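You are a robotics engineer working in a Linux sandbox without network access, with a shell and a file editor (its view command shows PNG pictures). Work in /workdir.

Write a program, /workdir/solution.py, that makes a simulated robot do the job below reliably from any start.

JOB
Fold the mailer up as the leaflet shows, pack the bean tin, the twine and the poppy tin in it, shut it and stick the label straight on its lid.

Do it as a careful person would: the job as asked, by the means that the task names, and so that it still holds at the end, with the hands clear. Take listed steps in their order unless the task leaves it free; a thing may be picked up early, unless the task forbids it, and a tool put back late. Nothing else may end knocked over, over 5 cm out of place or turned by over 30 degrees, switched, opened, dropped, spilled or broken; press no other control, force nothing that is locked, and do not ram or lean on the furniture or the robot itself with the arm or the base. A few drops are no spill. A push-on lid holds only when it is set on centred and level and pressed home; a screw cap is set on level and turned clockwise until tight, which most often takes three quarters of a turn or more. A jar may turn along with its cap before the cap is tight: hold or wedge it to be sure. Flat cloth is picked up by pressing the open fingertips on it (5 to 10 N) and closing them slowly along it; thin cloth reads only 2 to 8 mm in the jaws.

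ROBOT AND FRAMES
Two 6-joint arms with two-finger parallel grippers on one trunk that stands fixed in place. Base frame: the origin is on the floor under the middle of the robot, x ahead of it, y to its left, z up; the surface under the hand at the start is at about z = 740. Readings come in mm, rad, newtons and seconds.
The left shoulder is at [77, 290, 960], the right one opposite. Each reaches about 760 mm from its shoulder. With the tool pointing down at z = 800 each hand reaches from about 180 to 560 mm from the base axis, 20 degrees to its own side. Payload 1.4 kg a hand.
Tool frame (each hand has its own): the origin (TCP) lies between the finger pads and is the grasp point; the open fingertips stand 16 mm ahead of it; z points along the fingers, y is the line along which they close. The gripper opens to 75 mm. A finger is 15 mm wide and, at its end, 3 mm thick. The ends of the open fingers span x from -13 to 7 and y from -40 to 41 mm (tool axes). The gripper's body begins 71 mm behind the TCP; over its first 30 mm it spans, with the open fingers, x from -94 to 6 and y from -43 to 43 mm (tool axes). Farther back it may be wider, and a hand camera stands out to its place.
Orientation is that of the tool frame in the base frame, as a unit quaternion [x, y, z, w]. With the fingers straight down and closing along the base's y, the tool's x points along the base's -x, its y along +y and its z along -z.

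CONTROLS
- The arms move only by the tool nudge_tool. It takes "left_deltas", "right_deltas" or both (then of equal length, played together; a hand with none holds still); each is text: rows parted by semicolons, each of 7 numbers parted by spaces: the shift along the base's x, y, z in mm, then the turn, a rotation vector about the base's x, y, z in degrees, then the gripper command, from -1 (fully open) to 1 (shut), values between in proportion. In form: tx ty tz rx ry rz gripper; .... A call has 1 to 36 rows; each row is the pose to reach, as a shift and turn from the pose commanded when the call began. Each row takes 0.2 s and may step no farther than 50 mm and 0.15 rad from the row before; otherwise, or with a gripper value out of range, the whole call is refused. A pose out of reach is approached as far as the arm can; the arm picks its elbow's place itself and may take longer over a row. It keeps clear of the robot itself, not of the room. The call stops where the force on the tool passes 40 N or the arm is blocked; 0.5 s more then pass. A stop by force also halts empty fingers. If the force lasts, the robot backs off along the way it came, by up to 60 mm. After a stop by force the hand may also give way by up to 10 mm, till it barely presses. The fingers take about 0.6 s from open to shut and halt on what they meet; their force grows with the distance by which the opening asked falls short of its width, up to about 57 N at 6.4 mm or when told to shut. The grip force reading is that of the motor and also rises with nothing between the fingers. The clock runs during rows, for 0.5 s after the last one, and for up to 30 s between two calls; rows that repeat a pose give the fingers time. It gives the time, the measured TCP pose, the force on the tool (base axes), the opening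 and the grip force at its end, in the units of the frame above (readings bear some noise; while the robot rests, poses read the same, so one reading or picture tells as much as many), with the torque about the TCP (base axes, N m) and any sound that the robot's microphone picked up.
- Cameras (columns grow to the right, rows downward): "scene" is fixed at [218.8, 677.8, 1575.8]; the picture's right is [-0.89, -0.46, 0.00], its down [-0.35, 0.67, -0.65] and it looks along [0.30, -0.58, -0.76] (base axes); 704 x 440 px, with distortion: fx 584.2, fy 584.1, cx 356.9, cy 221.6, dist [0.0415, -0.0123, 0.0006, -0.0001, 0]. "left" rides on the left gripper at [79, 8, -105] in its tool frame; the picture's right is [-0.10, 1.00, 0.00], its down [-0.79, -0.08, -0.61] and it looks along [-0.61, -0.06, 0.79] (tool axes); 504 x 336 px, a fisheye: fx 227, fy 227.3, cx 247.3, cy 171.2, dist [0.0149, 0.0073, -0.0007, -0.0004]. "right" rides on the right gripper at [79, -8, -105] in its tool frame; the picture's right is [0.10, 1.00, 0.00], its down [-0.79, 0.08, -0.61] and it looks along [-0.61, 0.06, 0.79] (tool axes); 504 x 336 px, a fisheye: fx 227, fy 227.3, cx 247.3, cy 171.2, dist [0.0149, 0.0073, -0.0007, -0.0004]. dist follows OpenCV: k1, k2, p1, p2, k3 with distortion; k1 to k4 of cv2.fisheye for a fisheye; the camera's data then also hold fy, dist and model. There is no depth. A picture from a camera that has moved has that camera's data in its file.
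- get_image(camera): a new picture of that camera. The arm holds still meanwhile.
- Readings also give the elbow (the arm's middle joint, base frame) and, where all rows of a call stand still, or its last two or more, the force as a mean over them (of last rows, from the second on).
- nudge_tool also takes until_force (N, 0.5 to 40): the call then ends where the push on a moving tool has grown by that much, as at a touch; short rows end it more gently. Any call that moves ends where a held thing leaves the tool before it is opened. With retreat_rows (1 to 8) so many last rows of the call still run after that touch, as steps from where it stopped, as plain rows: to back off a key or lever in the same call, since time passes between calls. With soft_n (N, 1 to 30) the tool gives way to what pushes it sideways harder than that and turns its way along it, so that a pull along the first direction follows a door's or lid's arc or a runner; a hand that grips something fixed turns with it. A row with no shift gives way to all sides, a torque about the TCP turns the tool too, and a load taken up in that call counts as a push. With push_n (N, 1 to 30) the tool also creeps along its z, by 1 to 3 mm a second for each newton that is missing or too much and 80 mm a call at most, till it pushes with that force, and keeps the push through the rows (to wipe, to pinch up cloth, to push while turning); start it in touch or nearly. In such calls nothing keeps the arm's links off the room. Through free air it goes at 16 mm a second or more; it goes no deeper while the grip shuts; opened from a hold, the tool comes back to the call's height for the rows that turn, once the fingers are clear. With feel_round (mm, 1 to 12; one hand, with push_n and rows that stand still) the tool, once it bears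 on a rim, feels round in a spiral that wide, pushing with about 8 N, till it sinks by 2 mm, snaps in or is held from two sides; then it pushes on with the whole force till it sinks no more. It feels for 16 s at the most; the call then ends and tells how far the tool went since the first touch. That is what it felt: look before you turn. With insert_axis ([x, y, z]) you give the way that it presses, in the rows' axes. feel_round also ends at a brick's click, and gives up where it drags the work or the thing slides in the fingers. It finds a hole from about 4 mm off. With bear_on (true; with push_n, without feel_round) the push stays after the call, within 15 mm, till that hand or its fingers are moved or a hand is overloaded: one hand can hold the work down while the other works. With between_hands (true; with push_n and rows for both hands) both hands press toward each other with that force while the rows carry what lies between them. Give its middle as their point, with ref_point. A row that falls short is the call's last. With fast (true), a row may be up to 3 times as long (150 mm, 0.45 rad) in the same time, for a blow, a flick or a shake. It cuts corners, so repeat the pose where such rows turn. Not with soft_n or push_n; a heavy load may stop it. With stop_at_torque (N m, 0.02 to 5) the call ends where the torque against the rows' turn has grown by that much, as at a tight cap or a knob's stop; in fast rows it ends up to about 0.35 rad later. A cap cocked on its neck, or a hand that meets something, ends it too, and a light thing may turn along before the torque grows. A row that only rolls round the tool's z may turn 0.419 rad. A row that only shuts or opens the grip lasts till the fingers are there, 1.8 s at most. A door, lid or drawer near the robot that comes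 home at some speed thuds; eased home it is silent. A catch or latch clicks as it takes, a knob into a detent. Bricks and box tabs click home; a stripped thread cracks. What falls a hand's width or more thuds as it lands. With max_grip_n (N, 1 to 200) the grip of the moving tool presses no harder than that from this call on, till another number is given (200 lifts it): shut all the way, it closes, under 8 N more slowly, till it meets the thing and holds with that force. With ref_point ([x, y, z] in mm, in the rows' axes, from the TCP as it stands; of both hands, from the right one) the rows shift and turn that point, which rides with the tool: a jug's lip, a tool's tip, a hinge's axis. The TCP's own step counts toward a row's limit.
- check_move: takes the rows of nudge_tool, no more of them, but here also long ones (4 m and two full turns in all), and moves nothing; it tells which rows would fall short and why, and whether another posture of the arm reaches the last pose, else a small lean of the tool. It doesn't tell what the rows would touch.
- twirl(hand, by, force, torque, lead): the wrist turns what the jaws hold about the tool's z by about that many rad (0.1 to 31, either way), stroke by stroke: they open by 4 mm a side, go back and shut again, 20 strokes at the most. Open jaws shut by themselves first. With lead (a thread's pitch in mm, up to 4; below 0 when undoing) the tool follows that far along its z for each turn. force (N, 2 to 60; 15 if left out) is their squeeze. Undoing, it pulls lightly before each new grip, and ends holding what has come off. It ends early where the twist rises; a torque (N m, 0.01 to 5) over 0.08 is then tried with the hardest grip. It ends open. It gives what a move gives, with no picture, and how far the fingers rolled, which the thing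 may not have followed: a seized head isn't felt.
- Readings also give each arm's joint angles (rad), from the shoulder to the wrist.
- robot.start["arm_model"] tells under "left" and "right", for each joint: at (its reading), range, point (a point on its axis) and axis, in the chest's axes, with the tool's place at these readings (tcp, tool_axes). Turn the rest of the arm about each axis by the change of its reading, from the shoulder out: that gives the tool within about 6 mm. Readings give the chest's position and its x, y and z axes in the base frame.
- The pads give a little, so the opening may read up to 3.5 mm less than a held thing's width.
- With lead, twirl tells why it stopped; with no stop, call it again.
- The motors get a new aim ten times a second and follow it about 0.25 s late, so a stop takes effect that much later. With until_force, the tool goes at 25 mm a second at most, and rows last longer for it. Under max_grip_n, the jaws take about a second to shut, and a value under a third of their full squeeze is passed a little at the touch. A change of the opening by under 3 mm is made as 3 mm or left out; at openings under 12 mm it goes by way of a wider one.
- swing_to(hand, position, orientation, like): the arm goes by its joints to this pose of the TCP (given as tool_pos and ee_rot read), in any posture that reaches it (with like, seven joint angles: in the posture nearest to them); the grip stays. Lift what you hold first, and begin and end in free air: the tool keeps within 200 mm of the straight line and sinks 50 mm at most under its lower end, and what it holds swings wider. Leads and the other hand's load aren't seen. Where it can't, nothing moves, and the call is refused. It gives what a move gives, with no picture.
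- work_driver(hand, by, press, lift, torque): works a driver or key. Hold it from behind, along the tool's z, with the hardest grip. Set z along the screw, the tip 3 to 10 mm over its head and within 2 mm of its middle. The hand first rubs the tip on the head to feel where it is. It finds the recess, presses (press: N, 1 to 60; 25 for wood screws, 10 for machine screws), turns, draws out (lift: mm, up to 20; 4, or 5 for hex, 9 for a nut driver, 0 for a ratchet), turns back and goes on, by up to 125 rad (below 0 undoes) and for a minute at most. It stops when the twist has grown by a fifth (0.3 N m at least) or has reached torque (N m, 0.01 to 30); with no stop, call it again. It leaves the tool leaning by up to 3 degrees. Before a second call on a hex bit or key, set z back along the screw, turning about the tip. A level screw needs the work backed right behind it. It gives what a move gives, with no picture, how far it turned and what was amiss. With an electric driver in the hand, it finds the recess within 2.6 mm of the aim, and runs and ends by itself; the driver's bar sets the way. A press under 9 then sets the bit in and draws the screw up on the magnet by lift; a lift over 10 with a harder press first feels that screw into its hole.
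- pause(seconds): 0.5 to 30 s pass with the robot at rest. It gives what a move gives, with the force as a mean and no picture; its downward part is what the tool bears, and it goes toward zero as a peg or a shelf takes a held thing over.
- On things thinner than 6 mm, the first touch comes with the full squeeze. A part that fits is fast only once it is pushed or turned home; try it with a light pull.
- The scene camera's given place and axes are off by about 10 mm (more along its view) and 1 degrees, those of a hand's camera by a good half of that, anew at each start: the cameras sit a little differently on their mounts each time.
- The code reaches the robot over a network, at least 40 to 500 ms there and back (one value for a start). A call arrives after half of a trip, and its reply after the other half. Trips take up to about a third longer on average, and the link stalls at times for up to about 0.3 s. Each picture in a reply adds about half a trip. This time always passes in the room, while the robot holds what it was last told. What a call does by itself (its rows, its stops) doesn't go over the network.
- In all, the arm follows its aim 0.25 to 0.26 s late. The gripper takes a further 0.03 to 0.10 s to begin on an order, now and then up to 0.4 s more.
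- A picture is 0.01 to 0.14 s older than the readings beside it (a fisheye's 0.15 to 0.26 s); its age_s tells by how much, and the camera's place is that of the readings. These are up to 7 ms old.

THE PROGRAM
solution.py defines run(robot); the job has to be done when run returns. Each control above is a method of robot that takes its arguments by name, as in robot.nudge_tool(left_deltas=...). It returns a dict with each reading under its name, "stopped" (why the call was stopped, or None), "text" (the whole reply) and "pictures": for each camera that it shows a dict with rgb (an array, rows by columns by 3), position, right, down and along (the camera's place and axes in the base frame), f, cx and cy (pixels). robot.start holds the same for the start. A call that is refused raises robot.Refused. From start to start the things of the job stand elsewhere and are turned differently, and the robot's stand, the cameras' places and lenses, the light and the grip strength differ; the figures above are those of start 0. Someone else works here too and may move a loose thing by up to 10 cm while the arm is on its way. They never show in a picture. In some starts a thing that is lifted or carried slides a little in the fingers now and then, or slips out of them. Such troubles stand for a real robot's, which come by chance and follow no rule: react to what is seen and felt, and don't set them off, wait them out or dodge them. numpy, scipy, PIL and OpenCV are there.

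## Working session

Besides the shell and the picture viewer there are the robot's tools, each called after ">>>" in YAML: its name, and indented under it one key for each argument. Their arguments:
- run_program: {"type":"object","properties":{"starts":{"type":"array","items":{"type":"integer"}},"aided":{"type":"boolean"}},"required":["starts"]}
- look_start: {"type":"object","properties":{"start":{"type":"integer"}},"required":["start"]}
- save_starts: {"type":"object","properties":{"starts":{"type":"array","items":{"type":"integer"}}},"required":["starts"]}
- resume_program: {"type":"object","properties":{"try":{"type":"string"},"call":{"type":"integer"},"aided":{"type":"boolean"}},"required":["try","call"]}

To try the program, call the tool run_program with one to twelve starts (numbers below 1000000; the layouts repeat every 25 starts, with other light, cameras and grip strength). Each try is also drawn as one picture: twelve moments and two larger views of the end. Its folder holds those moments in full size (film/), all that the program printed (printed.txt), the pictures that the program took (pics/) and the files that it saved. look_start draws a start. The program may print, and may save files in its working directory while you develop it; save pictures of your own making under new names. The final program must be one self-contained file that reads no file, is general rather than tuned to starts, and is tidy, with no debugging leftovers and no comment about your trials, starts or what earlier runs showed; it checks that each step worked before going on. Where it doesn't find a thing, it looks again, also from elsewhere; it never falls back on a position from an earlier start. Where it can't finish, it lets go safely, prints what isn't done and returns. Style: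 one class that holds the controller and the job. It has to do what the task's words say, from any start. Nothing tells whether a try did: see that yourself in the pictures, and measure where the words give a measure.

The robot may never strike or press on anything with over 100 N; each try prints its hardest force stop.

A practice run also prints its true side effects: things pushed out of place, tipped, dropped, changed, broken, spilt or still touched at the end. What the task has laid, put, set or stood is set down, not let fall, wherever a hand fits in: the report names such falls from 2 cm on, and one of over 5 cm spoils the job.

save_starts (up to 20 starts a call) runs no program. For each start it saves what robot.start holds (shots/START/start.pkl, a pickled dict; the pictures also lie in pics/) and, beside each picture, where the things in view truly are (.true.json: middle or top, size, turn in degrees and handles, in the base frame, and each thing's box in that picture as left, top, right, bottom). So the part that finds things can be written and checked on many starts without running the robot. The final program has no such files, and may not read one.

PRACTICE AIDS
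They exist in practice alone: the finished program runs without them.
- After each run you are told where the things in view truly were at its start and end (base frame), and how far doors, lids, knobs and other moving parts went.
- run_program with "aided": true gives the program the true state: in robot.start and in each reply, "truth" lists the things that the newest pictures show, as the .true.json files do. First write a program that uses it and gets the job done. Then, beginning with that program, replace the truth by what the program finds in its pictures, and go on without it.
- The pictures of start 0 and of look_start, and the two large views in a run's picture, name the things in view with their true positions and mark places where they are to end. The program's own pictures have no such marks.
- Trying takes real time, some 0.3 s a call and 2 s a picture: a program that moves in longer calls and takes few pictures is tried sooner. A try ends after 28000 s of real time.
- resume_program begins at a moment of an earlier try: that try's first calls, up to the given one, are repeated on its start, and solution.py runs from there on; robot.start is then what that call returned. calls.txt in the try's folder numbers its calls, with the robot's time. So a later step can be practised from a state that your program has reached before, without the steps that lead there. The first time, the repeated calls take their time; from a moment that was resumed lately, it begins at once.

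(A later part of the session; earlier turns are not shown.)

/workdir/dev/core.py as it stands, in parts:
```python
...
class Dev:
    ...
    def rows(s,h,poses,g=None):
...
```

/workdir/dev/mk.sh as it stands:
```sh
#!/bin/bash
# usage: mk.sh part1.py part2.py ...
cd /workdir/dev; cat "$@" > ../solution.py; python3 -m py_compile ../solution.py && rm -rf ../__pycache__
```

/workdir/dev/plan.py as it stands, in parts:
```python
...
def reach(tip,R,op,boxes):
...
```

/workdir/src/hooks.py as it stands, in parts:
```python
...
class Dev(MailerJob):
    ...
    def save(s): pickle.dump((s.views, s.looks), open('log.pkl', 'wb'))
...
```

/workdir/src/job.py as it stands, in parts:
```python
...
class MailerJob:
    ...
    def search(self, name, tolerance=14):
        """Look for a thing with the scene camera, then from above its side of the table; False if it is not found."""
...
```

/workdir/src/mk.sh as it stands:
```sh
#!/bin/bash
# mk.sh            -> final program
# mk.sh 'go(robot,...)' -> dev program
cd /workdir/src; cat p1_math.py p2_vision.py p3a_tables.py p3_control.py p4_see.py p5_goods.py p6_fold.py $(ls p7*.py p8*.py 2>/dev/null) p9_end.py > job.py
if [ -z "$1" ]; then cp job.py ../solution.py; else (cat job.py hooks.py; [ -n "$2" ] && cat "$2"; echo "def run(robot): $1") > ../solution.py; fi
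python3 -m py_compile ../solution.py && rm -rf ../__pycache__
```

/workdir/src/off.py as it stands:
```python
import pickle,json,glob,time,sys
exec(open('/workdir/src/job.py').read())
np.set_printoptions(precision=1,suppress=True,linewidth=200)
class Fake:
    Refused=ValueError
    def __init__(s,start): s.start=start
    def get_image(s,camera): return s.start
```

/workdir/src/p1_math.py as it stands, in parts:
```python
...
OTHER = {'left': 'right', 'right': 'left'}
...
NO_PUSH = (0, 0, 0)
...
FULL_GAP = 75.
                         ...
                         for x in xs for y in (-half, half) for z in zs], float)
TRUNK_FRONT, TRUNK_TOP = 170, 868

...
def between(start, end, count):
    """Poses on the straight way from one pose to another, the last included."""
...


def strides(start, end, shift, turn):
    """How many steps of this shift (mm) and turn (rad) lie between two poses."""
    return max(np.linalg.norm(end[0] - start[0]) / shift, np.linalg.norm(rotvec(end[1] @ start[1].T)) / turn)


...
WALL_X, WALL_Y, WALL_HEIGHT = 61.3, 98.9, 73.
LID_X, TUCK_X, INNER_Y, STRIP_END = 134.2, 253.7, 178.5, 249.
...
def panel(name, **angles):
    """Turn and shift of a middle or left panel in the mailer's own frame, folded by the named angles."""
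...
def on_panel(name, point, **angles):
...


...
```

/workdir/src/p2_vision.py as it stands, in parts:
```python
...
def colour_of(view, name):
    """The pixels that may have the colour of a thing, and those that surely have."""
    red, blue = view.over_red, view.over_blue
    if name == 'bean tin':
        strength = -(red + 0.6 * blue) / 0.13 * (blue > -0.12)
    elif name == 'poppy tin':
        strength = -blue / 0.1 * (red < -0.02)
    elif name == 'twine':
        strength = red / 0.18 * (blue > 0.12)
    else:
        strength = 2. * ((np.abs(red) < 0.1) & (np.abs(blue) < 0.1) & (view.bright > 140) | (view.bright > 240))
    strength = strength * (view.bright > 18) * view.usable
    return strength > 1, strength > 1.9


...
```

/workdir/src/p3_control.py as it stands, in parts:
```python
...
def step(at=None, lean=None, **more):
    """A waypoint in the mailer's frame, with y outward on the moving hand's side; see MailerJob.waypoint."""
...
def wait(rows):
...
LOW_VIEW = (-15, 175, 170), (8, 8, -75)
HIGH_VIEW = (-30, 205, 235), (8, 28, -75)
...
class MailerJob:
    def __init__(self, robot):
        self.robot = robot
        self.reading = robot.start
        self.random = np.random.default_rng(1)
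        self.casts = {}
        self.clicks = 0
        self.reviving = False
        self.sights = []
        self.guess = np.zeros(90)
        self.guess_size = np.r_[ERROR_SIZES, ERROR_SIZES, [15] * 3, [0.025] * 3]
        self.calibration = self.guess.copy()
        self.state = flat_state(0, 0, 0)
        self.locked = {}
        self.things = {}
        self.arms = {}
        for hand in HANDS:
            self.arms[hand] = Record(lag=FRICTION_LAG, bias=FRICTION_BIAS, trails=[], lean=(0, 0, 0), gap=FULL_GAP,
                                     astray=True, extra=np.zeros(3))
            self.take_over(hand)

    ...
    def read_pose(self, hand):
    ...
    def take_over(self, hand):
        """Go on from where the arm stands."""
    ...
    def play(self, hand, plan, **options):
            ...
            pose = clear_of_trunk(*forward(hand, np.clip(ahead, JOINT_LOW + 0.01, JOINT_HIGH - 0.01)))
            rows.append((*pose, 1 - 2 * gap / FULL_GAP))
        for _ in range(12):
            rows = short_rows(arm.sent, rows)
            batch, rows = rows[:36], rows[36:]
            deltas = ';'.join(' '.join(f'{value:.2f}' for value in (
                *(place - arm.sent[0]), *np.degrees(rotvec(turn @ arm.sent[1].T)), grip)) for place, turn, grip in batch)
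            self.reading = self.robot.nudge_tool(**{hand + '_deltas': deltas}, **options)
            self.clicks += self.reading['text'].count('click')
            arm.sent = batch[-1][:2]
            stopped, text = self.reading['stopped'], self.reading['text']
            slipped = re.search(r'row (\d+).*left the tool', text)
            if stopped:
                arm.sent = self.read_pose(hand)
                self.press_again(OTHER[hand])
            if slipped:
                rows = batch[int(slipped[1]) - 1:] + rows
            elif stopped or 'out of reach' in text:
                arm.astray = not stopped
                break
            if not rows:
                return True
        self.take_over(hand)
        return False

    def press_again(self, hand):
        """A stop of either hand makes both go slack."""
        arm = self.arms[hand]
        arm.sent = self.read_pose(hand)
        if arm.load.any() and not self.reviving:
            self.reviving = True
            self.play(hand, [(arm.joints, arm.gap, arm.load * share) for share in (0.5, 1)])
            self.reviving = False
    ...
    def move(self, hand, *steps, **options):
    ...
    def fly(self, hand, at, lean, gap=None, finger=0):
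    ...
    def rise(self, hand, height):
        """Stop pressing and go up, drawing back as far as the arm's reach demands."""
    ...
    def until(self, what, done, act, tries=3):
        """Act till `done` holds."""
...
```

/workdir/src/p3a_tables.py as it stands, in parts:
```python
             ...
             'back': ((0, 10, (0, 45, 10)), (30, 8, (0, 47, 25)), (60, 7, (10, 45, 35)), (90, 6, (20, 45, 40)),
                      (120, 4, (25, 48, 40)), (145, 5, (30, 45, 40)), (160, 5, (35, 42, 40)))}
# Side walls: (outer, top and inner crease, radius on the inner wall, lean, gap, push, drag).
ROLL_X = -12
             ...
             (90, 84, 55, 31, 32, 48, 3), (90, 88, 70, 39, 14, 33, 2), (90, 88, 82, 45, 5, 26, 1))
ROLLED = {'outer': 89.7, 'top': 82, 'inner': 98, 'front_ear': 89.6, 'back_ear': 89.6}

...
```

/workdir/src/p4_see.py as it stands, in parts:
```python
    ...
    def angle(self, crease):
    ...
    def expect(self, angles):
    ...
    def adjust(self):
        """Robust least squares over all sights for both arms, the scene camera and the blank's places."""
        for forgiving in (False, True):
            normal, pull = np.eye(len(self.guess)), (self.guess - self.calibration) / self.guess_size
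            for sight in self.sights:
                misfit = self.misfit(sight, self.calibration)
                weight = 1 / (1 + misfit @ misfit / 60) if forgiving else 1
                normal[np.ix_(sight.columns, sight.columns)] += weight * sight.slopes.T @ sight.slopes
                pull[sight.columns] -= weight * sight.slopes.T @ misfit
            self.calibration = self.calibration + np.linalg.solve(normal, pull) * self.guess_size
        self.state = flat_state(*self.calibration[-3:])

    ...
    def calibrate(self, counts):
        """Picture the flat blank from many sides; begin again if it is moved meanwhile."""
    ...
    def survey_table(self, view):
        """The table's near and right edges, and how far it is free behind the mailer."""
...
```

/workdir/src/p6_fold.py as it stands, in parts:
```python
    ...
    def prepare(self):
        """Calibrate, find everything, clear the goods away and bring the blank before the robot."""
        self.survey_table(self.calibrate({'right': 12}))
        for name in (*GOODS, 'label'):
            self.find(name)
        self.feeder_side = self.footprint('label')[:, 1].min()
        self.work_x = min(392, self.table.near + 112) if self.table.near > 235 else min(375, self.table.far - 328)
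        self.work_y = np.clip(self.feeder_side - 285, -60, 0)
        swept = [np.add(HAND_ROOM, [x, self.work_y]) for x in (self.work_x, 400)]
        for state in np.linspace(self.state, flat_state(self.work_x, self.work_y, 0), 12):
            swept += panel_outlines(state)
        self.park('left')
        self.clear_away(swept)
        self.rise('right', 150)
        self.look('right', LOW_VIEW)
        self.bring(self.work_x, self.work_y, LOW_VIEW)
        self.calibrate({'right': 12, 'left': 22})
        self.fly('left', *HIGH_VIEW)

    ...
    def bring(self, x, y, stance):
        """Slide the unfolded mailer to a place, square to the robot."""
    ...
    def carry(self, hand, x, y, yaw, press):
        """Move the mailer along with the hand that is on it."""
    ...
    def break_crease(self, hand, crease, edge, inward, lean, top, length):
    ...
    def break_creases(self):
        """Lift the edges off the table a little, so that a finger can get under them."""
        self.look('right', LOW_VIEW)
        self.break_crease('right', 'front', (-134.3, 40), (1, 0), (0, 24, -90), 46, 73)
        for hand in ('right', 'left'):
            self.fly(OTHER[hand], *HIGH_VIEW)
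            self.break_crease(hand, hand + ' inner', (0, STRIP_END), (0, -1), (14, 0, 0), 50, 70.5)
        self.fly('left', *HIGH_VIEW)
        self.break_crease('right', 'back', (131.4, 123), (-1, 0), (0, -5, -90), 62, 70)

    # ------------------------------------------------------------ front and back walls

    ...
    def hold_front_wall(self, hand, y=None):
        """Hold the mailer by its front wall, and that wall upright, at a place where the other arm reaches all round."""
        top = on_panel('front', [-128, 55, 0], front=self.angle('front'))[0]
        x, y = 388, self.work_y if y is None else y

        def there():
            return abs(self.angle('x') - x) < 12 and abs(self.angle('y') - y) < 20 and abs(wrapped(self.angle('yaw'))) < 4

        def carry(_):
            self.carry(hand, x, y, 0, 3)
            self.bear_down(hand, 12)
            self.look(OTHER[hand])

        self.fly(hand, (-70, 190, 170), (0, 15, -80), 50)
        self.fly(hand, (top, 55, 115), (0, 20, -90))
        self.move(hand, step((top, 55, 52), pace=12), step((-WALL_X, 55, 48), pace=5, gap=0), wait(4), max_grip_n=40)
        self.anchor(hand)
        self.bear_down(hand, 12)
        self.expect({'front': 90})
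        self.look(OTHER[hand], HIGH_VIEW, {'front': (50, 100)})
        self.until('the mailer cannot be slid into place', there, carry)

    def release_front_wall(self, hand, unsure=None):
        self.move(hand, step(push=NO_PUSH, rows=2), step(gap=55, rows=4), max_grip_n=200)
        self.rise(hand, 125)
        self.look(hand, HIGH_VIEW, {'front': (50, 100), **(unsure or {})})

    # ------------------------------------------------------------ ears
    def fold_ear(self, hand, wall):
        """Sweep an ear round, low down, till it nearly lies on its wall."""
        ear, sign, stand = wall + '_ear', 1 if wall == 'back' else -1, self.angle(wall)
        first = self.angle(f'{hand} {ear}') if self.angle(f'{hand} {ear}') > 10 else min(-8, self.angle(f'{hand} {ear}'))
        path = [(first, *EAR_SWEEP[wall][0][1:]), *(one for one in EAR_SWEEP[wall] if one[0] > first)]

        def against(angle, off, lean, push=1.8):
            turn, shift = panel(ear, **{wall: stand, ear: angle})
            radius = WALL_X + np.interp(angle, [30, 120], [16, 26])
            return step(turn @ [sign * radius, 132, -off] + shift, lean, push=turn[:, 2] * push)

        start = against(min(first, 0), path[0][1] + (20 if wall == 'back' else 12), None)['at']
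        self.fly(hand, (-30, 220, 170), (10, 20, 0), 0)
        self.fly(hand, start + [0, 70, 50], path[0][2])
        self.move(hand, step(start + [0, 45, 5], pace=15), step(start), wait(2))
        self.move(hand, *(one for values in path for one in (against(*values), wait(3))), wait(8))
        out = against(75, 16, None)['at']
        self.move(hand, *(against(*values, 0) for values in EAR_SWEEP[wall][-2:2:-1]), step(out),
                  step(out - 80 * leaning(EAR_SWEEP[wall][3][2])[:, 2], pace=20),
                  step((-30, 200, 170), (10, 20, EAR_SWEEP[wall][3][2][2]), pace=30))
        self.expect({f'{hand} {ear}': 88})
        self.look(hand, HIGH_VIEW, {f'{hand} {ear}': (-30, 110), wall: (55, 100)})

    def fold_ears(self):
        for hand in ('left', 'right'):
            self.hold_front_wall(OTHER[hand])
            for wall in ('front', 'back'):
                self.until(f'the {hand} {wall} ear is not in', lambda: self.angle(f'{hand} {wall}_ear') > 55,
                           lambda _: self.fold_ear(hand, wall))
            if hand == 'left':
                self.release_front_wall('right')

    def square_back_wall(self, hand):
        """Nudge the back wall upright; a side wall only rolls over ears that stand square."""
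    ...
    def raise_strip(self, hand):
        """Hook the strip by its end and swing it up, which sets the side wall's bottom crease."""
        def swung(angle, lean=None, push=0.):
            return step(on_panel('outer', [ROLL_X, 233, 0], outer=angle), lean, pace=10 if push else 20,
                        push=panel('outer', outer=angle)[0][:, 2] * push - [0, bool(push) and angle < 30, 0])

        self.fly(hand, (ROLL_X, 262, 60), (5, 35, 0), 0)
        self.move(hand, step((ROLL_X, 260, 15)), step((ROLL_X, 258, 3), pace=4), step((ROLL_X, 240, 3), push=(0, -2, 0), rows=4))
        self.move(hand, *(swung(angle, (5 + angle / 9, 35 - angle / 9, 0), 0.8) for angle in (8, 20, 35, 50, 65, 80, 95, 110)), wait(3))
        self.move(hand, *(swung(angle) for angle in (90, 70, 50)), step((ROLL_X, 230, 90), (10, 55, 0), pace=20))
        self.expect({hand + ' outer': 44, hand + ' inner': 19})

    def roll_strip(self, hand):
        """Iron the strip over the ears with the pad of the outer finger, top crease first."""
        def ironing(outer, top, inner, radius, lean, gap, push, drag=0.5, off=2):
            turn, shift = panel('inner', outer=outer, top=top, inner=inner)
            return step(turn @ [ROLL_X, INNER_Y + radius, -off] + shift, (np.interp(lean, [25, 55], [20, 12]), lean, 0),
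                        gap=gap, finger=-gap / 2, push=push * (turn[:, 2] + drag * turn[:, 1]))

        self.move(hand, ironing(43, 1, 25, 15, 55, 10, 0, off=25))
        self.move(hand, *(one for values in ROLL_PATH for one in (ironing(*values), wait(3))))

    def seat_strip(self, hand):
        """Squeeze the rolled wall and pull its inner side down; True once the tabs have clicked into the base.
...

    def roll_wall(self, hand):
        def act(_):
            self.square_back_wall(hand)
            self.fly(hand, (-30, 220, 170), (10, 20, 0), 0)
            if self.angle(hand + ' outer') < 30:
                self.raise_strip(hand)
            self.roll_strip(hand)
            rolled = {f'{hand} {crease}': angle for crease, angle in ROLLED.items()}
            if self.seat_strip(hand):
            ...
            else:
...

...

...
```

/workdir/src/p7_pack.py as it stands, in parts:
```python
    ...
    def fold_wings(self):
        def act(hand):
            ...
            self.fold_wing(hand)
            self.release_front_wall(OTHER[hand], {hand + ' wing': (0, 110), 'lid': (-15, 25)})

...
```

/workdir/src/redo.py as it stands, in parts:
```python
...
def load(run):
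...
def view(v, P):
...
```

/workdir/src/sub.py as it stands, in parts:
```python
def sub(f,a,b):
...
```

```bash
cd /workdir/src; cat sub.py; cat p8_label.py; sed -n 96,118p p7_pack.py
```

```text
def sub(f,a,b):
    s=open('/workdir/src/'+f).read(); assert s.count(a)==1,(f,a,s.count(a)); open('/workdir/src/'+f,'w').write(s.replace(a,b))

    # ------------------------------------------------------------ the label

    def label_grip(self, corner, roll, pitch):
        """Fingertips and tool axes for pinching the left (1) or right (-1) corner of the label's free edge."""
        label = self.things['label']
        frame = yawed(label.yaw)
        return label.place + frame @ (CORNER * [1, corner, 1]) + (FEEDER_HEIGHT + 1) * UP, frame @ pitched(pitch) @ leaning((0, 0, roll))

    def plan_label_grip(self):
        """The corner, roll and pitch that the left arm has most room for."""
        def merit(choice):
            (corner, roll, pitch), frame = choice, yawed(self.things['label'].yaw)
            tip, turn = self.label_grip(*choice)
            places = [tip + frame @ offset - turn @ TIP for offset in ((-26, 0, 50), (-24, 0, 3), (0, 0, 0), (3, -40 * corner, 110))]
            room = min(inverse('left', place, turn)[1] - (clear_of_trunk(place, turn)[0] - place)[0] / 50 for place in places)
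            return min(room, 0.15) - (62 - pitch) / 200 + 0.01 * corner - roll / 3000

        return max(((corner, roll, pitch) for corner in (1, -1) for roll in (-90, 90) for pitch in (62, 54, 46, 38, 30)), key=merit)

    def turn_mailer(self, corner, roll):
        """Turn the shut mailer clockwise, by one end of its front wall, till the left wrist can lay the label square on it."""
        def within_range():
            point = self.waypoint('left', label_arc(3, corner), pitched(62) @ leaning((0, 0, roll)))
            return reach_margin('left', point['tip'], point['turn']) > 0.1

        def push(attempt):
            start, share = np.array([-WALL_X - 6, 76, 22]), 0.4 if attempt else 1
            end = start + 125 * share * level(14)
            self.fly('left', start + [-25, 0, 120], (20, 8, -70), 0)
            self.move('left', step(start + [-25, 0, 40], pace=20), step(start - [11, 0, 0]), step(start, push=(2, 0, 0), pace=4),
                      step(end, pace=6), wait(3), step(end + [-28, 12, 8], push=NO_PUSH), step(end + [-50, 22, 120], pace=20))
            self.state[:2] += 88 * share * level(self.angle('yaw') - 5)[:2]
            self.expect({'yaw': self.angle('yaw') - 28 * share})
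            self.park('left')
            self.look('right')

        self.until('the shut mailer cannot be turned', within_range, push)

    def approach_label(self):
        """Stand over the label till the hand's camera confirms its place; gives the grip."""
        for _ in range(4):
            before, grip = self.things['label'], self.plan_label_grip()
            self.turn_mailer(*grip[:2])
            tip, turn = self.label_grip(*grip)
            self.travel('left', tip + yawed(before.yaw) @ [-10, 0, 110], turn, 30)
            seen = self.spot(self.see('left'), 'label')
            if seen and np.linalg.norm(seen.place - before.place) < 12 and abs(seen.yaw - before.yaw) < 6:
                return grip
            self.go_aside('left')
            self.find('label')
            if np.linalg.norm(self.things['label'].place - before.place) < 5:
                self.travel('left', tip + yawed(before.yaw) @ [-10, 0, 110], turn, 30)
                return grip
        raise RuntimeError('the label does not show clearly')

    def peel_label(self, corner, roll, pitch):
        """Pinch a corner and peel it up and inward."""
        hand, frame = 'left', yawed(self.things['label'].yaw)
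        tip, turn = self.label_grip(corner, roll, pitch)
        self.glide(hand, dict(tip=tip + frame @ [-26, 0, 50], pace=15), dict(tip=tip + frame @ [-24, 0, 3], pace=8), dict(rows=2))
        tip = tip - 0.5 * (self.pose(hand)[0] - self.arms[hand].goal[0])
        self.glide(hand, dict(tip=tip, pace=4), dict(rows=2), dict(gap=0, rows=6), max_grip_n=30)
        tip = self.pose(hand)[0]
        self.glide(hand, *(one for up, inward in PEEL for one in (dict(tip=tip + frame @ [3, -inward * corner, up], pace=5), dict(rows=3))))

    def label_on_lid(self):
        """Place and yaw of the label in the mailer's frame, judged by its far edge; None if there is no label."""
        self.look('right', LABEL_VIEW)
        view, (origin, axes) = self.see('right'), self.site('left')
        rows, columns = np.nonzero(colour_of(view, 'label')[0])
        x, y = axes[:2, :2].T @ (onto_level(view, sight_lines(view, np.c_[columns, rows]), TABLE + LID_HEIGHT) - origin[:2]).T
        far = (x > 12) & (x < WALL_X + 2) & (np.abs(y) < 88)
        if far.sum() < 200:
            return None
        x, y = x[far], y[far]
        middle = np.percentile(y, [1, 99]).mean()
        places = np.linspace(-40, 40, 11)
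        edge = np.array([x[np.abs(y - middle - place) < 4].max(initial=0) for place in places])
        slope, distance = theilslopes(edge, places)[:2]
        return Record(place=np.array([distance - LABEL_LENGTH / 2, middle + 30 * slope, 0]), yaw=-np.degrees(np.arctan(slope)))

    def lay_label(self, corner, roll):
        """Touch the far edge down, square the label by sight and lower it; False if the fingers prove empty.

        The glue holds on to the lower finger, so the other hand pins the label while the fingers draw out.
        """
        def held(angle, back=0, **more):
            return step(shift + turn @ (label_arc(angle, corner) - [back, 0, 0]), turn @ pitched(62) @ leaning((0, 0, roll)),
                        pace=4, **more)

        shift, turn, lower = np.zeros(3), np.eye(3), 7 * np.sign(roll)
        self.fly('left', held(45)['at'] + 30 * UP, held(45)['lean'])
        self.look('right')
        self.move('left', *(one for angle in (45, 38, 30, 22, 15) for one in (held(angle), wait(3))))
        for _ in range(3):
            seen = self.label_on_lid()
            if seen is None:
                self.rise('left', 200)
                return False
            if abs(seen.yaw) < 1.5 and np.linalg.norm(seen.place) < 6:
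                break
            back = yawed(-np.clip(seen.yaw, -12, 12))
            shift, turn = back @ (shift - seen.place), back @ turn
            self.move('left', held(15, rows=4), wait(3))
        self.move('left', held(8), wait(3), held(3), wait(3))
        self.fly('right', (28, -6, 135), (-10, 30, -90), 0)
        self.move('right', step((28, -6, 88)), step((28, -6, 76), pace=4))
        self.bear_down('right', 10)
        self.move('left', held(3, gap=14, finger=lower, rows=4), max_grip_n=200)
        self.move('left', *(one for back in (6, 12, 20, 30, 42) for one in (held(3, back, finger=lower), wait(3))),
                  step(held(3, 42)['at'] + [0, 15, 60]))
        self.move('right', step(push=NO_PUSH, rows=2), step((28, -6, 100)))
        return True

    def tap(self, places, force):
        self.move('right', *(one for x, y in places for one in (
            step((x, y, 88), (5, 15, -30), pace=15), step((x, y, 74)), step(push=(0, 0, -force), rows=2),
            step((x - 3, y, 88), push=NO_PUSH, rows=2))))

    def press_label(self):
        """Press the label on all over, and the lid home once more."""
        def press_lid(attempt):
            self.fly('right', (-42, 0, 125), (5, 15, -30), 0)
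            self.tap([(-42, 0)], 12 + 4 * attempt)
            self.rise('right', 160)
            self.look('right', HIGH_VIEW, {'lid': (50, 92)})

        self.look('right')
        self.fly('right', (30, 44, 125), (5, 15, -30), 0)
        for x in (30, 0, -30):
            self.tap([(x, y) for y in (44, 22, 0, -22, -44)], 5)
        press_lid(0)
        self.until('the lid does not stay shut', lambda: self.angle('lid') > 78, press_lid)

    def stick_label(self):
        def fetch():
            self.go_aside('left')
            self.find('label')
            self.park('left')
            self.look('right')
            corner, roll, pitch = self.approach_label()
            self.peel_label(corner, roll, pitch)
            return self.lay_label(corner, roll)

        if not any(fetch() for _ in range(3)):
            raise RuntimeError('the label does not come off its backing')
        self.park('left')
        self.press_label()
        seen = self.label_on_lid()
        self.fly('right', *HIGH_VIEW)
        if seen is None or abs(seen.yaw) > 5:
            raise RuntimeError('the label is not straight on the lid')
        """With one finger behind the lid and one on the flap, steer the flap inside the front wall; then press the lid home."""
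        def tool(pitch):
            return pitched(pitch) @ leaning((0, 25, -90))

        def straddling(lid, tuck, radius, gap, pitch, on_flap, on_lid=0, off=1.5):
            (flap, shift), cover = self.on_lid('tuck', lid=lid, tuck=tuck), self.on_lid('lid', lid=lid)[0]
            return step(flap @ [TUCK_X + radius, y, -off] + shift, tool(pitch), gap=gap, finger=-gap / 2,
                        push=on_flap * (flap[:, 2] if tuck > 90 else -cover[:, 0]) + on_lid * cover[:, 2])

        def pressing(lid, radius, gap, pitch, push):
            cover, shift = self.on_lid('lid', lid=lid)
            return step(cover @ [LID_X + radius, y, -1.5] + shift, tool(pitch), gap=gap, finger=gap / 2, push=push * cover[:, 2], rows=3)

        lid, tuck = self.angle('lid'), self.angle('tuck')
        pitch = max(12, 0.55 * lid)
        self.fly(hand, (-30, 120, 280), (10, 35, -85), 64)
        self.move(hand, {**straddling(lid, tuck, 42, 64, pitch + 3, 0, off=45), 'pace': 25}, straddling(lid, tuck, 42, 64, pitch, 0, off=8))
        self.arms[hand].extra, first, lid = np.zeros(3), lid, min(lid + 4, 42)
        for values in ((first, tuck + 8, 42, 64, pitch, 1), (lid, max(90, tuck), 42, 62, pitch, 1.8), (lid, 106, 44, 54, pitch, 2.2),
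                       (lid, 118, 46, 44, pitch, 2, 0.7), (lid, 135, 46, 33, pitch, 1, 0.5), (lid, 135, 46, 33, pitch, 1, 0.5),
                       (lid + 4, 114, 44, 44, pitch + 2, 1.5, 0.7), *(one for one in LID_SWING if one[0] > lid + 8)):
            self.insist(hand, straddling(*values))
        for values in LID_PRESS:
```

```bash
cd /workdir/src; cat redo.py; cat > /tmp/bean.py <<'E'
exec(open('/workdir/src/off.py').read())
from PIL import Image
views,looks=pickle.load(open('/workdir/runs/083_start2/log.pkl','rb'))
v=[v for v in views if v['call']==59][0]; print(v['index'],v['camera'])
f=sorted(glob.glob('/workdir/runs/083_start2/pics/*.png')); print(len(f),f[:5])
E
python3 /tmp/bean.py; grep -n "def colour_layers" -B22 -A16 p2_vision.py
```

```text
# redo.py RUN [look numbers]: re-fit logged looks offline; overlay in /tmp/a.png (yellow fit, red truth)
exec(open('/workdir/src/off.py').read())
from PIL import Image
def short(k): return k.replace('left ', 'L').replace('right ', 'R').replace('front_ear', 'fe').replace('back_ear', 'be')
def load(run):
    d = glob.glob(f'/workdir/runs/{run}*')[0]; V, L = pickle.load(open(d + '/log.pkl', 'rb'))
    P = sorted(glob.glob(d + '/pics/*.png'), key=lambda p: int(p.split('/')[-1].split('_')[0])); P = P[len(P) - (max(v['index'] for v in V) + 1):]
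    return d, {v['index']: v for v in V}, L, P
def view(v, P):
    rgb = np.array(Image.open(P[v['index']]).convert('RGB')); assert v['camera'] in P[v['index']]
    w = Record(**{k: v[k] for k in ('camera', 'lens', 'eye', 'axes', 'doubt', 'arms')}, **colour_layers(rgb, v['cast'] if v['cast'] is not None else 0), rgb=rgb)
    w.usable = usable_part(w); return w
def truth(look, V):
    t = {}
    for i in range(max(0, look['views'][0] - 3), look['views'][0]): t.update({k: x for k, x in V[i]['fresh'].items() if 0})
    for i in look['views']: t.update(V[i]['fresh'])
    return {k: x for k, x in t.items() if k in SLOT}
def draw(views, states, out='/tmp/a.png'):
    ims = []
    for w in views:
        im = w.rgb.copy()
        for st, col in zip(states, ((255, 0, 0), (255, 255, 0))):
            for p in project(w, silhouette(w, panel_frames(st))[1]): cv2.circle(im, tuple(np.int32(p)), 1, col, -1)
        ims.append(cv2.resize(im, (int(im.shape[1] * 336 / im.shape[0]), 336)))
    return np.hstack(ims)
J = MailerJob.__new__(MailerJob); J.locked = {}
def refit(look, V, P, views=None):
    views = views or [view(V[i], P) for i in look['views']]; J.state = look['prior'].copy(); J.locked = look.get('locked', {}); return views, J.estimate(views, look['unsure'])
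if __name__ == '__main__':
    d, V, L, P = load(sys.argv[1]); rows = []
    for n, look in enumerate(L):
        call = V[look['views'][-1]]['call']
        if len(sys.argv) > 2 and str(call) not in sys.argv[2:]: continue
        views, fit = refit(look, V, P); t = truth(look, V); st = fit.state.copy()
        for k, x in t.items(): st[SLOT[k]] = x
        print(call, fit.found, '%.2f' % fit.share, ' '.join('%s%+.0f' % (short(k), fit.state[SLOT[k]] - x) for k, x in t.items() if abs(fit.state[SLOT[k]] - x) > 2.5), '|', ' '.join('%s=%.0f' % (short(k), fit.state[SLOT[k]]) for k in look['unsure']))
        if len(sys.argv) > 2: rows.append(draw(views, [st, fit.state]))
    if rows: Image.fromarray(np.vstack(rows[-3:])).save('/tmp/a.png')
21 right
150 ['/workdir/runs/083_start2/pics/000_left.png', '/workdir/runs/083_start2/pics/000_right.png', '/workdir/runs/083_start2/pics/000_scene.png', '/workdir/runs/083_start2/pics/006_scene.png', '/workdir/runs/083_start2/pics/011_right.png']
34-def onto_level(view, lines, height=TABLE):
35-    """Where lines of sight meet a level plane (x and y)."""
36-    return view.eye[:2] + lines[..., :2] * (height - view.eye[2]) / np.minimum(lines[..., 2:], -1e-3)
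37-
38-
39-def sample(image, pixels):
40-    flat = np.asarray(pixels, np.float32).reshape(len(pixels), -1, 2)
41-    return cv2.remap(image, flat, None, cv2.INTER_LINEAR).reshape(pixels.shape[:-1])
42-
43-
44-def tints(rgb):
45-    smooth = cv2.GaussianBlur(rgb.astype(np.float32), (0, 0), 0.7) + 4
46-    return smooth, np.log(smooth[..., 1:2] / smooth[..., ::2])
47-
48-
49-def colour_cast(rgb):
50-    """The camera's colour cast, from the green card."""
51-    smooth, tint = tints(rgb)
52-    card = (tint[..., 0] > 0.28) & (tint[..., 1] > 0) & (smooth[..., 1] > 70)
53-    return np.median(tint[card], axis=0) - CARD_TINT if card.sum() > 5000 else None
54-
55-
56:def colour_layers(rgb, cast):
57-    """Images that tell green card, wood and the rest apart."""
58-    smooth, tint = tints(rgb)
59-    over_red, over_blue = np.moveaxis(tint - cast, -1, 0).astype(np.float32)
60-    bright = smooth[..., 1]
61-    green = (over_red > 0.22) & (over_blue > 0.07) & (bright > 22)
62-    wood = (over_red < -0.05) & (over_red > -0.35) & (over_blue > 0.11) & (over_blue < 0.6) & (bright > 35)
63-    return dict(over_red=over_red, over_blue=over_blue, bright=bright, green=green, wood=wood,
64-                excess=bright * (1 - np.exp(-over_red)))
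65-
66-
67-def usable_part(view):
68-    """The picture without its rim and without the gripper that carries the camera."""
69-    blind = np.pad(np.zeros(np.subtract(view.green.shape, 2), bool), 1, constant_values=True)
70-    if view.camera != 'scene':
71-        dark = np.uint8((view.bright < 105) & ~view.green & ~view.wood)
72-        dark = cv2.connectedComponents(cv2.morphologyEx(dark, cv2.MORPH_OPEN, np.ones((5, 5), np.uint8)))[1]
```

```bash
cd /workdir/src; python3 - <<'E'
from sub import sub
sub('p2_vision.py',"""        strength = -(red + 0.6 * blue) / 0.13 * (blue > -0.12)
""","""        by_poppy_tin = cv2.dilate(np.uint8(colour_of(view, 'poppy tin')[1]), np.ones((15, 15), np.uint8))
        strength = -(red + 0.6 * blue) / 0.13 * (blue > -0.12) * (by_poppy_tin == 0)
""")
E
./mk.sh; cat > /tmp/bean.py <<'E'
__name__='x'
exec(open('/workdir/src/redo.py').read())
d,V,L,P=load('083_start2'); rows=[]
for c in (59,61,43):
    v=[v for v in V.values() if v['call']==c][0]; w=view(v,P)
    a=w.rgb.copy(); m,s=colour_of(w,'bean tin'); a[m]=(255,255,0); a[s]=(255,0,0); b=w.rgb.copy(); m,s=colour_of(w,'poppy tin'); b[m]=(255,255,0); b[s]=(255,0,0)
    rows.append(np.hstack([w.rgb,a,b]))
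Image.fromarray(np.vstack(rows)).save('/tmp/a.png')
E
python3 /tmp/bean.py
```

```text
(no output)
```

View /tmp/a.png

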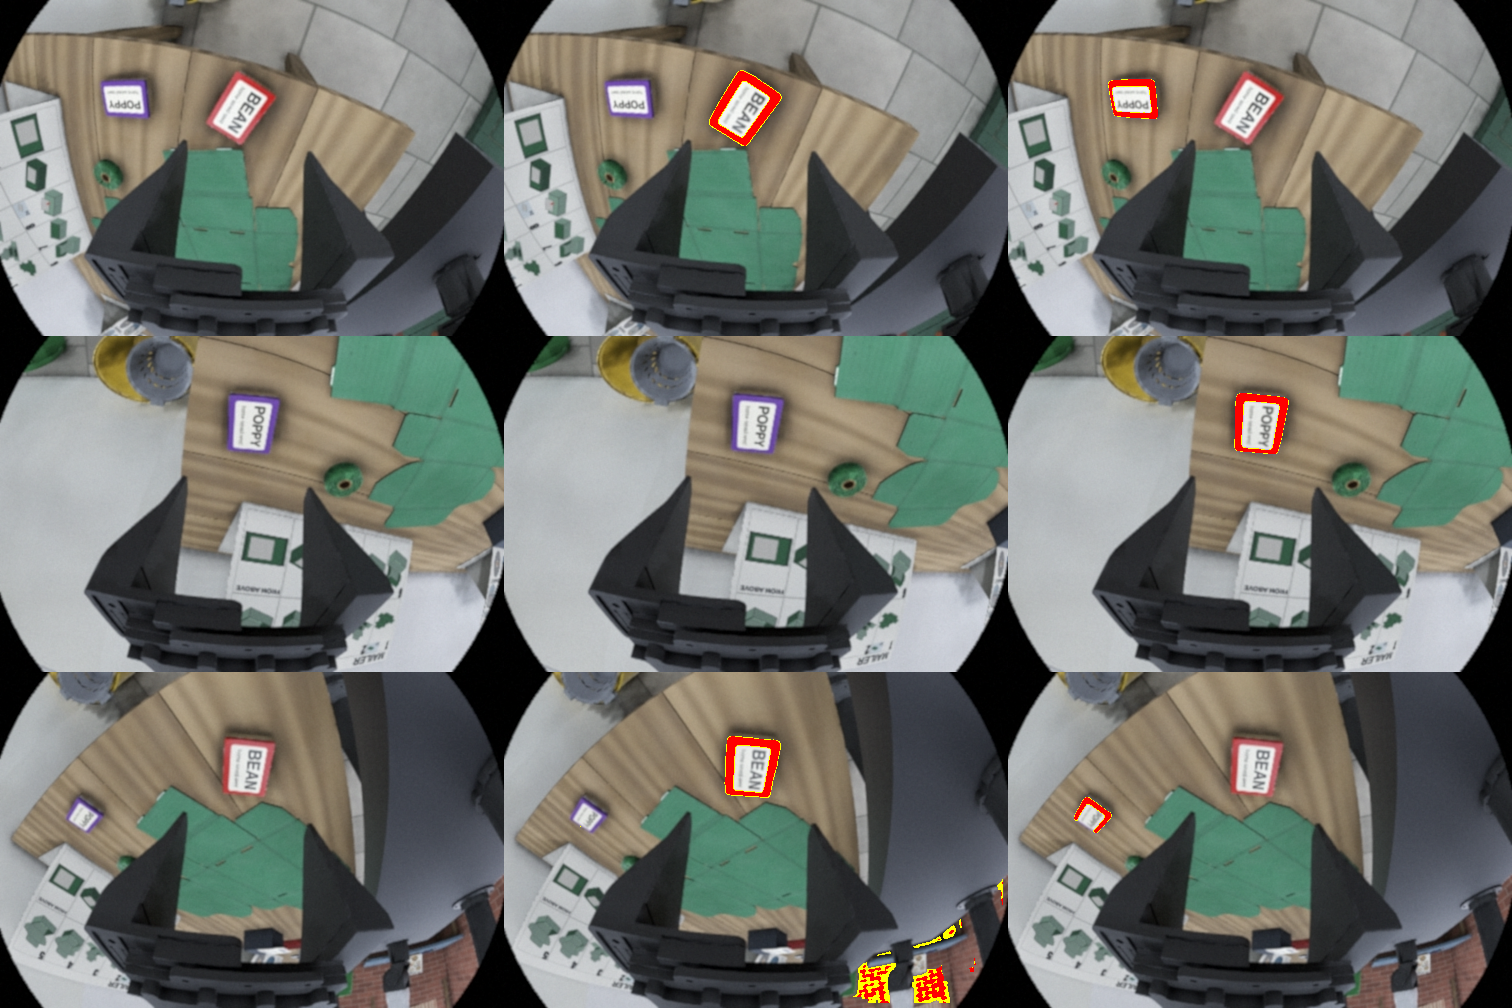

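```bash
cd /workdir/src; python3 - <<'E'
from sub import sub
# calibration
sub('p6_fold.py',"self.survey_table(self.calibrate({'right': 12}))","self.survey_table(self.calibrate({'right': 11, 'left': 10}))")
sub('p6_fold.py',"        self.calibrate({'right': 12, 'left': 22})\n","        self.survey_table(self.calibrate({'right': 12, 'left': 13}))\n")
sub('p4_see.py',"""            for sight in self.sights:
                misfit = self.misfit(sight, self.calibration)
                weight = 1 / (1 + misfit @ misfit / 60) if forgiving else 1
""","""            misfits = [self.misfit(sight, self.calibration) for sight in self.sights]
            scatter = max(1, np.median([misfit @ misfit for misfit in misfits]) / 5)
            for sight, misfit in zip(self.sights, misfits):
                weight = 1 / (scatter + misfit @ misfit / 60) if forgiving else 1
""")
sub('p1_math.py',"TRUNK_FRONT, TRUNK_TOP = 170, 868","TRUNK_FRONT, TRUNK_TOP = 176, 872")
# rows that fall short
sub('p3_control.py',"""            self.clicks += self.reading['text'].count('click')
            arm.sent = batch[-1][:2]
            stopped, text = self.reading['stopped'], self.reading['text']
            slipped = re.search(r'row (\\d+).*left the tool', text)
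            if stopped:
                arm.sent = self.read_pose(hand)
                self.press_again(OTHER[hand])
            if slipped:
                rows = batch[int(slipped[1]) - 1:] + rows
            elif stopped or 'out of reach' in text:
                arm.astray = not stopped
                break
            if not rows:
                return True
        self.take_over(hand)
        return False
""","""            stopped, text = self.reading['stopped'], self.reading['text']
            self.clicks += text.count('click')
            poses, arm.sent = [arm.sent, *batch], batch[-1][:2]
            slipped = re.search(r'row (\\d+).*left the tool', text)
            short = re.search(r'out of reach.*?row (\\d+).*?short by ([\\d.]+) mm', text)
            if stopped:
                arm.sent = self.read_pose(hand)
                self.press_again(OTHER[hand])
                if not slipped:
                    break
                rows = batch[int(slipped[1]) - 1:] + rows
            elif short:
                row, arm.astray = int(short[1]), True
                arm.sent = short_of(*poses[row - 1:row + 1], float(short[2]))
                rows = batch[row:] + rows
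            if not rows:
                return True
        sent = arm.sent
        self.take_over(hand)
        arm.sent = sent
        return False
""")
sub('p1_math.py',"""def strides(start""","""def short_of(start, end, distance):
    \"\"\"The pose this far before the end of the straight way between two poses.\"\"\"
    share = max(0, 1 - distance / (np.linalg.norm(end[0] - start[0]) + 1e-6))
    return between(start, end, 100)[max(0, int(100 * share) - 1)]


def strides(start""")
# bring after the creases
sub('p6_fold.py',"""        self.break_crease('right', 'back', (131.4, 123), (-1, 0), (0, -5, -90), 62, 70)
""","""        self.break_crease('right', 'back', (131.4, 123), (-1, 0), (0, -5, -90), 62, 70)
        self.bring(np.clip(self.angle('x'), 370, 398), np.clip(self.angle('y'), self.work_y - 10, self.work_y), LOW_VIEW)
""")
# ears
sub('p6_fold.py',"""            turn, shift = panel(ear, **{wall: stand, ear: angle})
""","""            give = np.interp(angle, [90, 150], [0, 10]) if wall == 'back' and push else 0
            turn, shift = panel(ear, **{wall: max(stand - give, min(stand, 62)), ear: angle})
""")
sub('p3a_tables.py',"(145, 5, (30, 45, 40)), (160, 5, (35, 42, 40)))}","(145, 5, (30, 45, 40)), (164, 5, (35, 42, 40)))}")
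# holder bookkeeping
sub('p3_control.py',"        self.locked = {}\n","        self.locked = {}\n        self.holder = self.carried = None\n")
sub('p6_fold.py',"""        top = on_panel('front', [-128, 55, 0], front=self.angle('front'))[0]
        x, y = 388, self.work_y if y is None else y

""","""        x, y = 388, self.work_y if y is None else y

""")
sub('p6_fold.py',"""        self.fly(hand, (-70, 190, 170), (0, 15, -80), 50)
        self.fly(hand, (top, 55, 115), (0, 20, -90))
""","""        if self.holder == hand:
            return
        self.release_front_wall()
        self.holder, top = hand, on_panel('front', [-128, 55, 0], front=self.angle('front'))[0]
        self.fly(hand, (-70, 190, 170), (0, 15, -80), 50)
        self.fly(hand, (top, 55, 115), (0, 20, -90))
""")
sub('p6_fold.py',"""    def release_front_wall(self, hand, unsure=None):
        self.move(hand, step(push=NO_PUSH, rows=2), step(gap=55, rows=4), max_grip_n=200)
        self.rise(hand, 125)
        self.look(hand, HIGH_VIEW, {'front': (50, 100), **(unsure or {})})
""","""    def release_front_wall(self, unsure=None):
        hand, self.holder = self.holder, None
        if hand:
            self.move(hand, step(push=NO_PUSH, rows=2), step(gap=55, rows=4), max_grip_n=200)
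            self.rise(hand, 125)
            self.look(hand, HIGH_VIEW, {'front': (50, 100), **(unsure or {})})
""")
sub('p6_fold.py',"""        for hand in ('left', 'right'):
            self.hold_front_wall(OTHER[hand])
            for wall in ('front', 'back'):
                self.until(f'the {hand} {wall} ear is not in', lambda: self.angle(f'{hand} {wall}_ear') > 55,
                           lambda _: self.fold_ear(hand, wall))
            if hand == 'left':
                self.release_front_wall('right')
""","""        def act(hand, wall):
            self.hold_front_wall(OTHER[hand])
            self.fold_ear(hand, wall)

        for hand in ('left', 'right'):
            for wall in ('front', 'back'):
                self.until(f'the {hand} {wall} ear is not in', lambda: self.angle(f'{hand} {wall}_ear') > 55, lambda _: act(hand, wall))
""")
sub('p7_pack.py',"self.release_front_wall(OTHER[hand], {hand","self.release_front_wall({hand")
s=open('p6_fold.py').read(); i=s.index("    def roll_wall(self, hand):")
s=s[:i]+'''    def press_ridge(self, hand):
        """Draw a bent strip upright by its ridge and press that down on the ears, which sets the top crease."""
        def on_ridge(outer, top, inward, down, off=1.5):
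            return step(on_panel('top', [ROLL_X, INNER_Y, 0], outer=outer, top=top) + [0, 1, off], RIDGE_LEAN,
                        push=(0, -inward, -down), rows=2)

        start = self.angle(hand + ' outer')
        self.fly(hand, on_ridge(start, 38, 0, 0, 70)['at'], RIDGE_LEAN, 0)
        self.move(hand, on_ridge(start, 38, 0, 0, 14), on_ridge(start, 38, 1.5, 2), wait(2))
        self.move(hand, *(one for outer in (60, 70, 80, 90) if outer > start for one in (on_ridge(outer, 42, 3, 3), wait(2))))
        self.move(hand, on_ridge(90, 60, 4, 10), on_ridge(90, 88, 4, 20), wait(8))
        self.move(hand, on_ridge(90, 70, 2, 3), *(on_ridge(outer, 52, 0, 1) for outer in (78, 66, 55)), on_ridge(55, 52, 0, 0, 70))

    def straddle_strip(self, hand):
        """Push a bent strip upright with one finger and close the other on its inner side."""
        def astride(outer, radius, lean, gap, push, off=1.5):
            turn, shift = panel('outer', outer=outer)
            return step(turn @ [ROLL_X, WALL_Y + radius, -off] + shift, (15, lean, 0), gap=gap, finger=gap / 2, push=push * turn[:, 2])

        self.fly(hand, (ROLL_X, 175, 75), (15, 55, 0), FULL_GAP, FULL_GAP / 2)
        self.move(hand, astride(50, 58, 55, FULL_GAP, 0, 22))
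        self.move(hand, *(one for values in STRADDLE_PATH for one in (astride(*values), wait(3))))

    def roll_wall(self, hand):
        def bend():
            return self.angle(hand + ' top') + self.angle(hand + ' inner')

        def look():
            self.look(hand, HIGH_VIEW, {hand + ' outer': (0, 92), hand + ' inner': (0, 110), 'back': (60, 100)})

        def lift(_):
            self.raise_strip(hand)
            look()

        def act(_):
            self.until(f'the {hand} strip does not rise', lambda: self.angle(hand + ' outer') > 30, lift)
            self.square_back_wall(hand)
            self.fly(hand, (-30, 220, 170), (10, 20, 0), 0)
            if bend() < 60:
                self.roll_strip(hand)
            else:
                self.press_ridge(hand)
                self.straddle_strip(hand)
            if self.seat_strip(hand):
                self.locked = {**self.locked, **{f'{hand} {crease}': angle for crease, angle in ROLLED.items()}}
                self.locked.update(front=90, back=89.5)
                self.expect(self.locked)
            else:
                self.expect({hand + ' outer': 51, hand + ' top': 40, hand + ' inner': 70})
                look()

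        self.until(f'the {hand} wall is not rolled', lambda: hand + ' outer' in self.locked, act, 4)
        self.fly(hand, *HIGH_VIEW)

    def roll_right_wall(self):
        self.hold_front_wall('left')
        self.square_back_wall('right')
        self.roll_wall('right')

    def roll_left_wall(self):
        self.hold_front_wall('right', min(self.work_y, self.feeder_side - 360))
        self.roll_wall('left')
        self.carry('right', 390, -35, 0, 3)
        self.release_front_wall()
'''
open('p6_fold.py','w').write(s)
sub('p6_fold.py',"""        self.fly(hand, (ROLL_X, 262, 60), (5, 35, 0), 0)
""","""        self.fly(hand, (-30, 220, 170), (10, 20, 0), 0)
        self.fly(hand, (ROLL_X, 262, 60), (5, 35, 0))
""")
sub('p6_fold.py',"""        self.move(hand, ironing(43, 1, 25, 15, 55, 10, 0, off=25))
""","""        self.fly(hand, (ROLL_X, 230, 90), (10, 55, 0))
        self.move(hand, ironing(43, 1, 25, 15, 55, 10, 0, off=25))
""")
sub('p3a_tables.py',"ROLLED = {","""RIDGE_LEAN = 15, 20, -50
# A strip that is bent already: (outer crease, radius on the outer wall, lean, gap, push).
STRADDLE_PATH = ((60, 55, 52, 75, 1), (75, 52, 45, 75, 1.5), (90, 48, 35, 75, 2), (90, 42, 20, 60, 2), (90, 36, 10, 45, 1.5),
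                 (90, 32, 5, 26, 1))
ROLLED = {""")
E
grep -n "lean=\|def fly" p3_control.py | head
```

```text
3:def step(at=None, lean=None, **more):
5:    return dict(at=at, lean=lean, **more)
40:            self.arms[hand] = Record(lag=FRICTION_LAG, bias=FRICTION_BIAS, trails=[], lean=(0, 0, 0), gap=FULL_GAP,
208:    def waypoint(self, hand, at=None, lean=None, push=None, twist=NO_PUSH, finger=0, **more):
228:    def fly(self, hand, at, lean, gap=None, finger=0):
```

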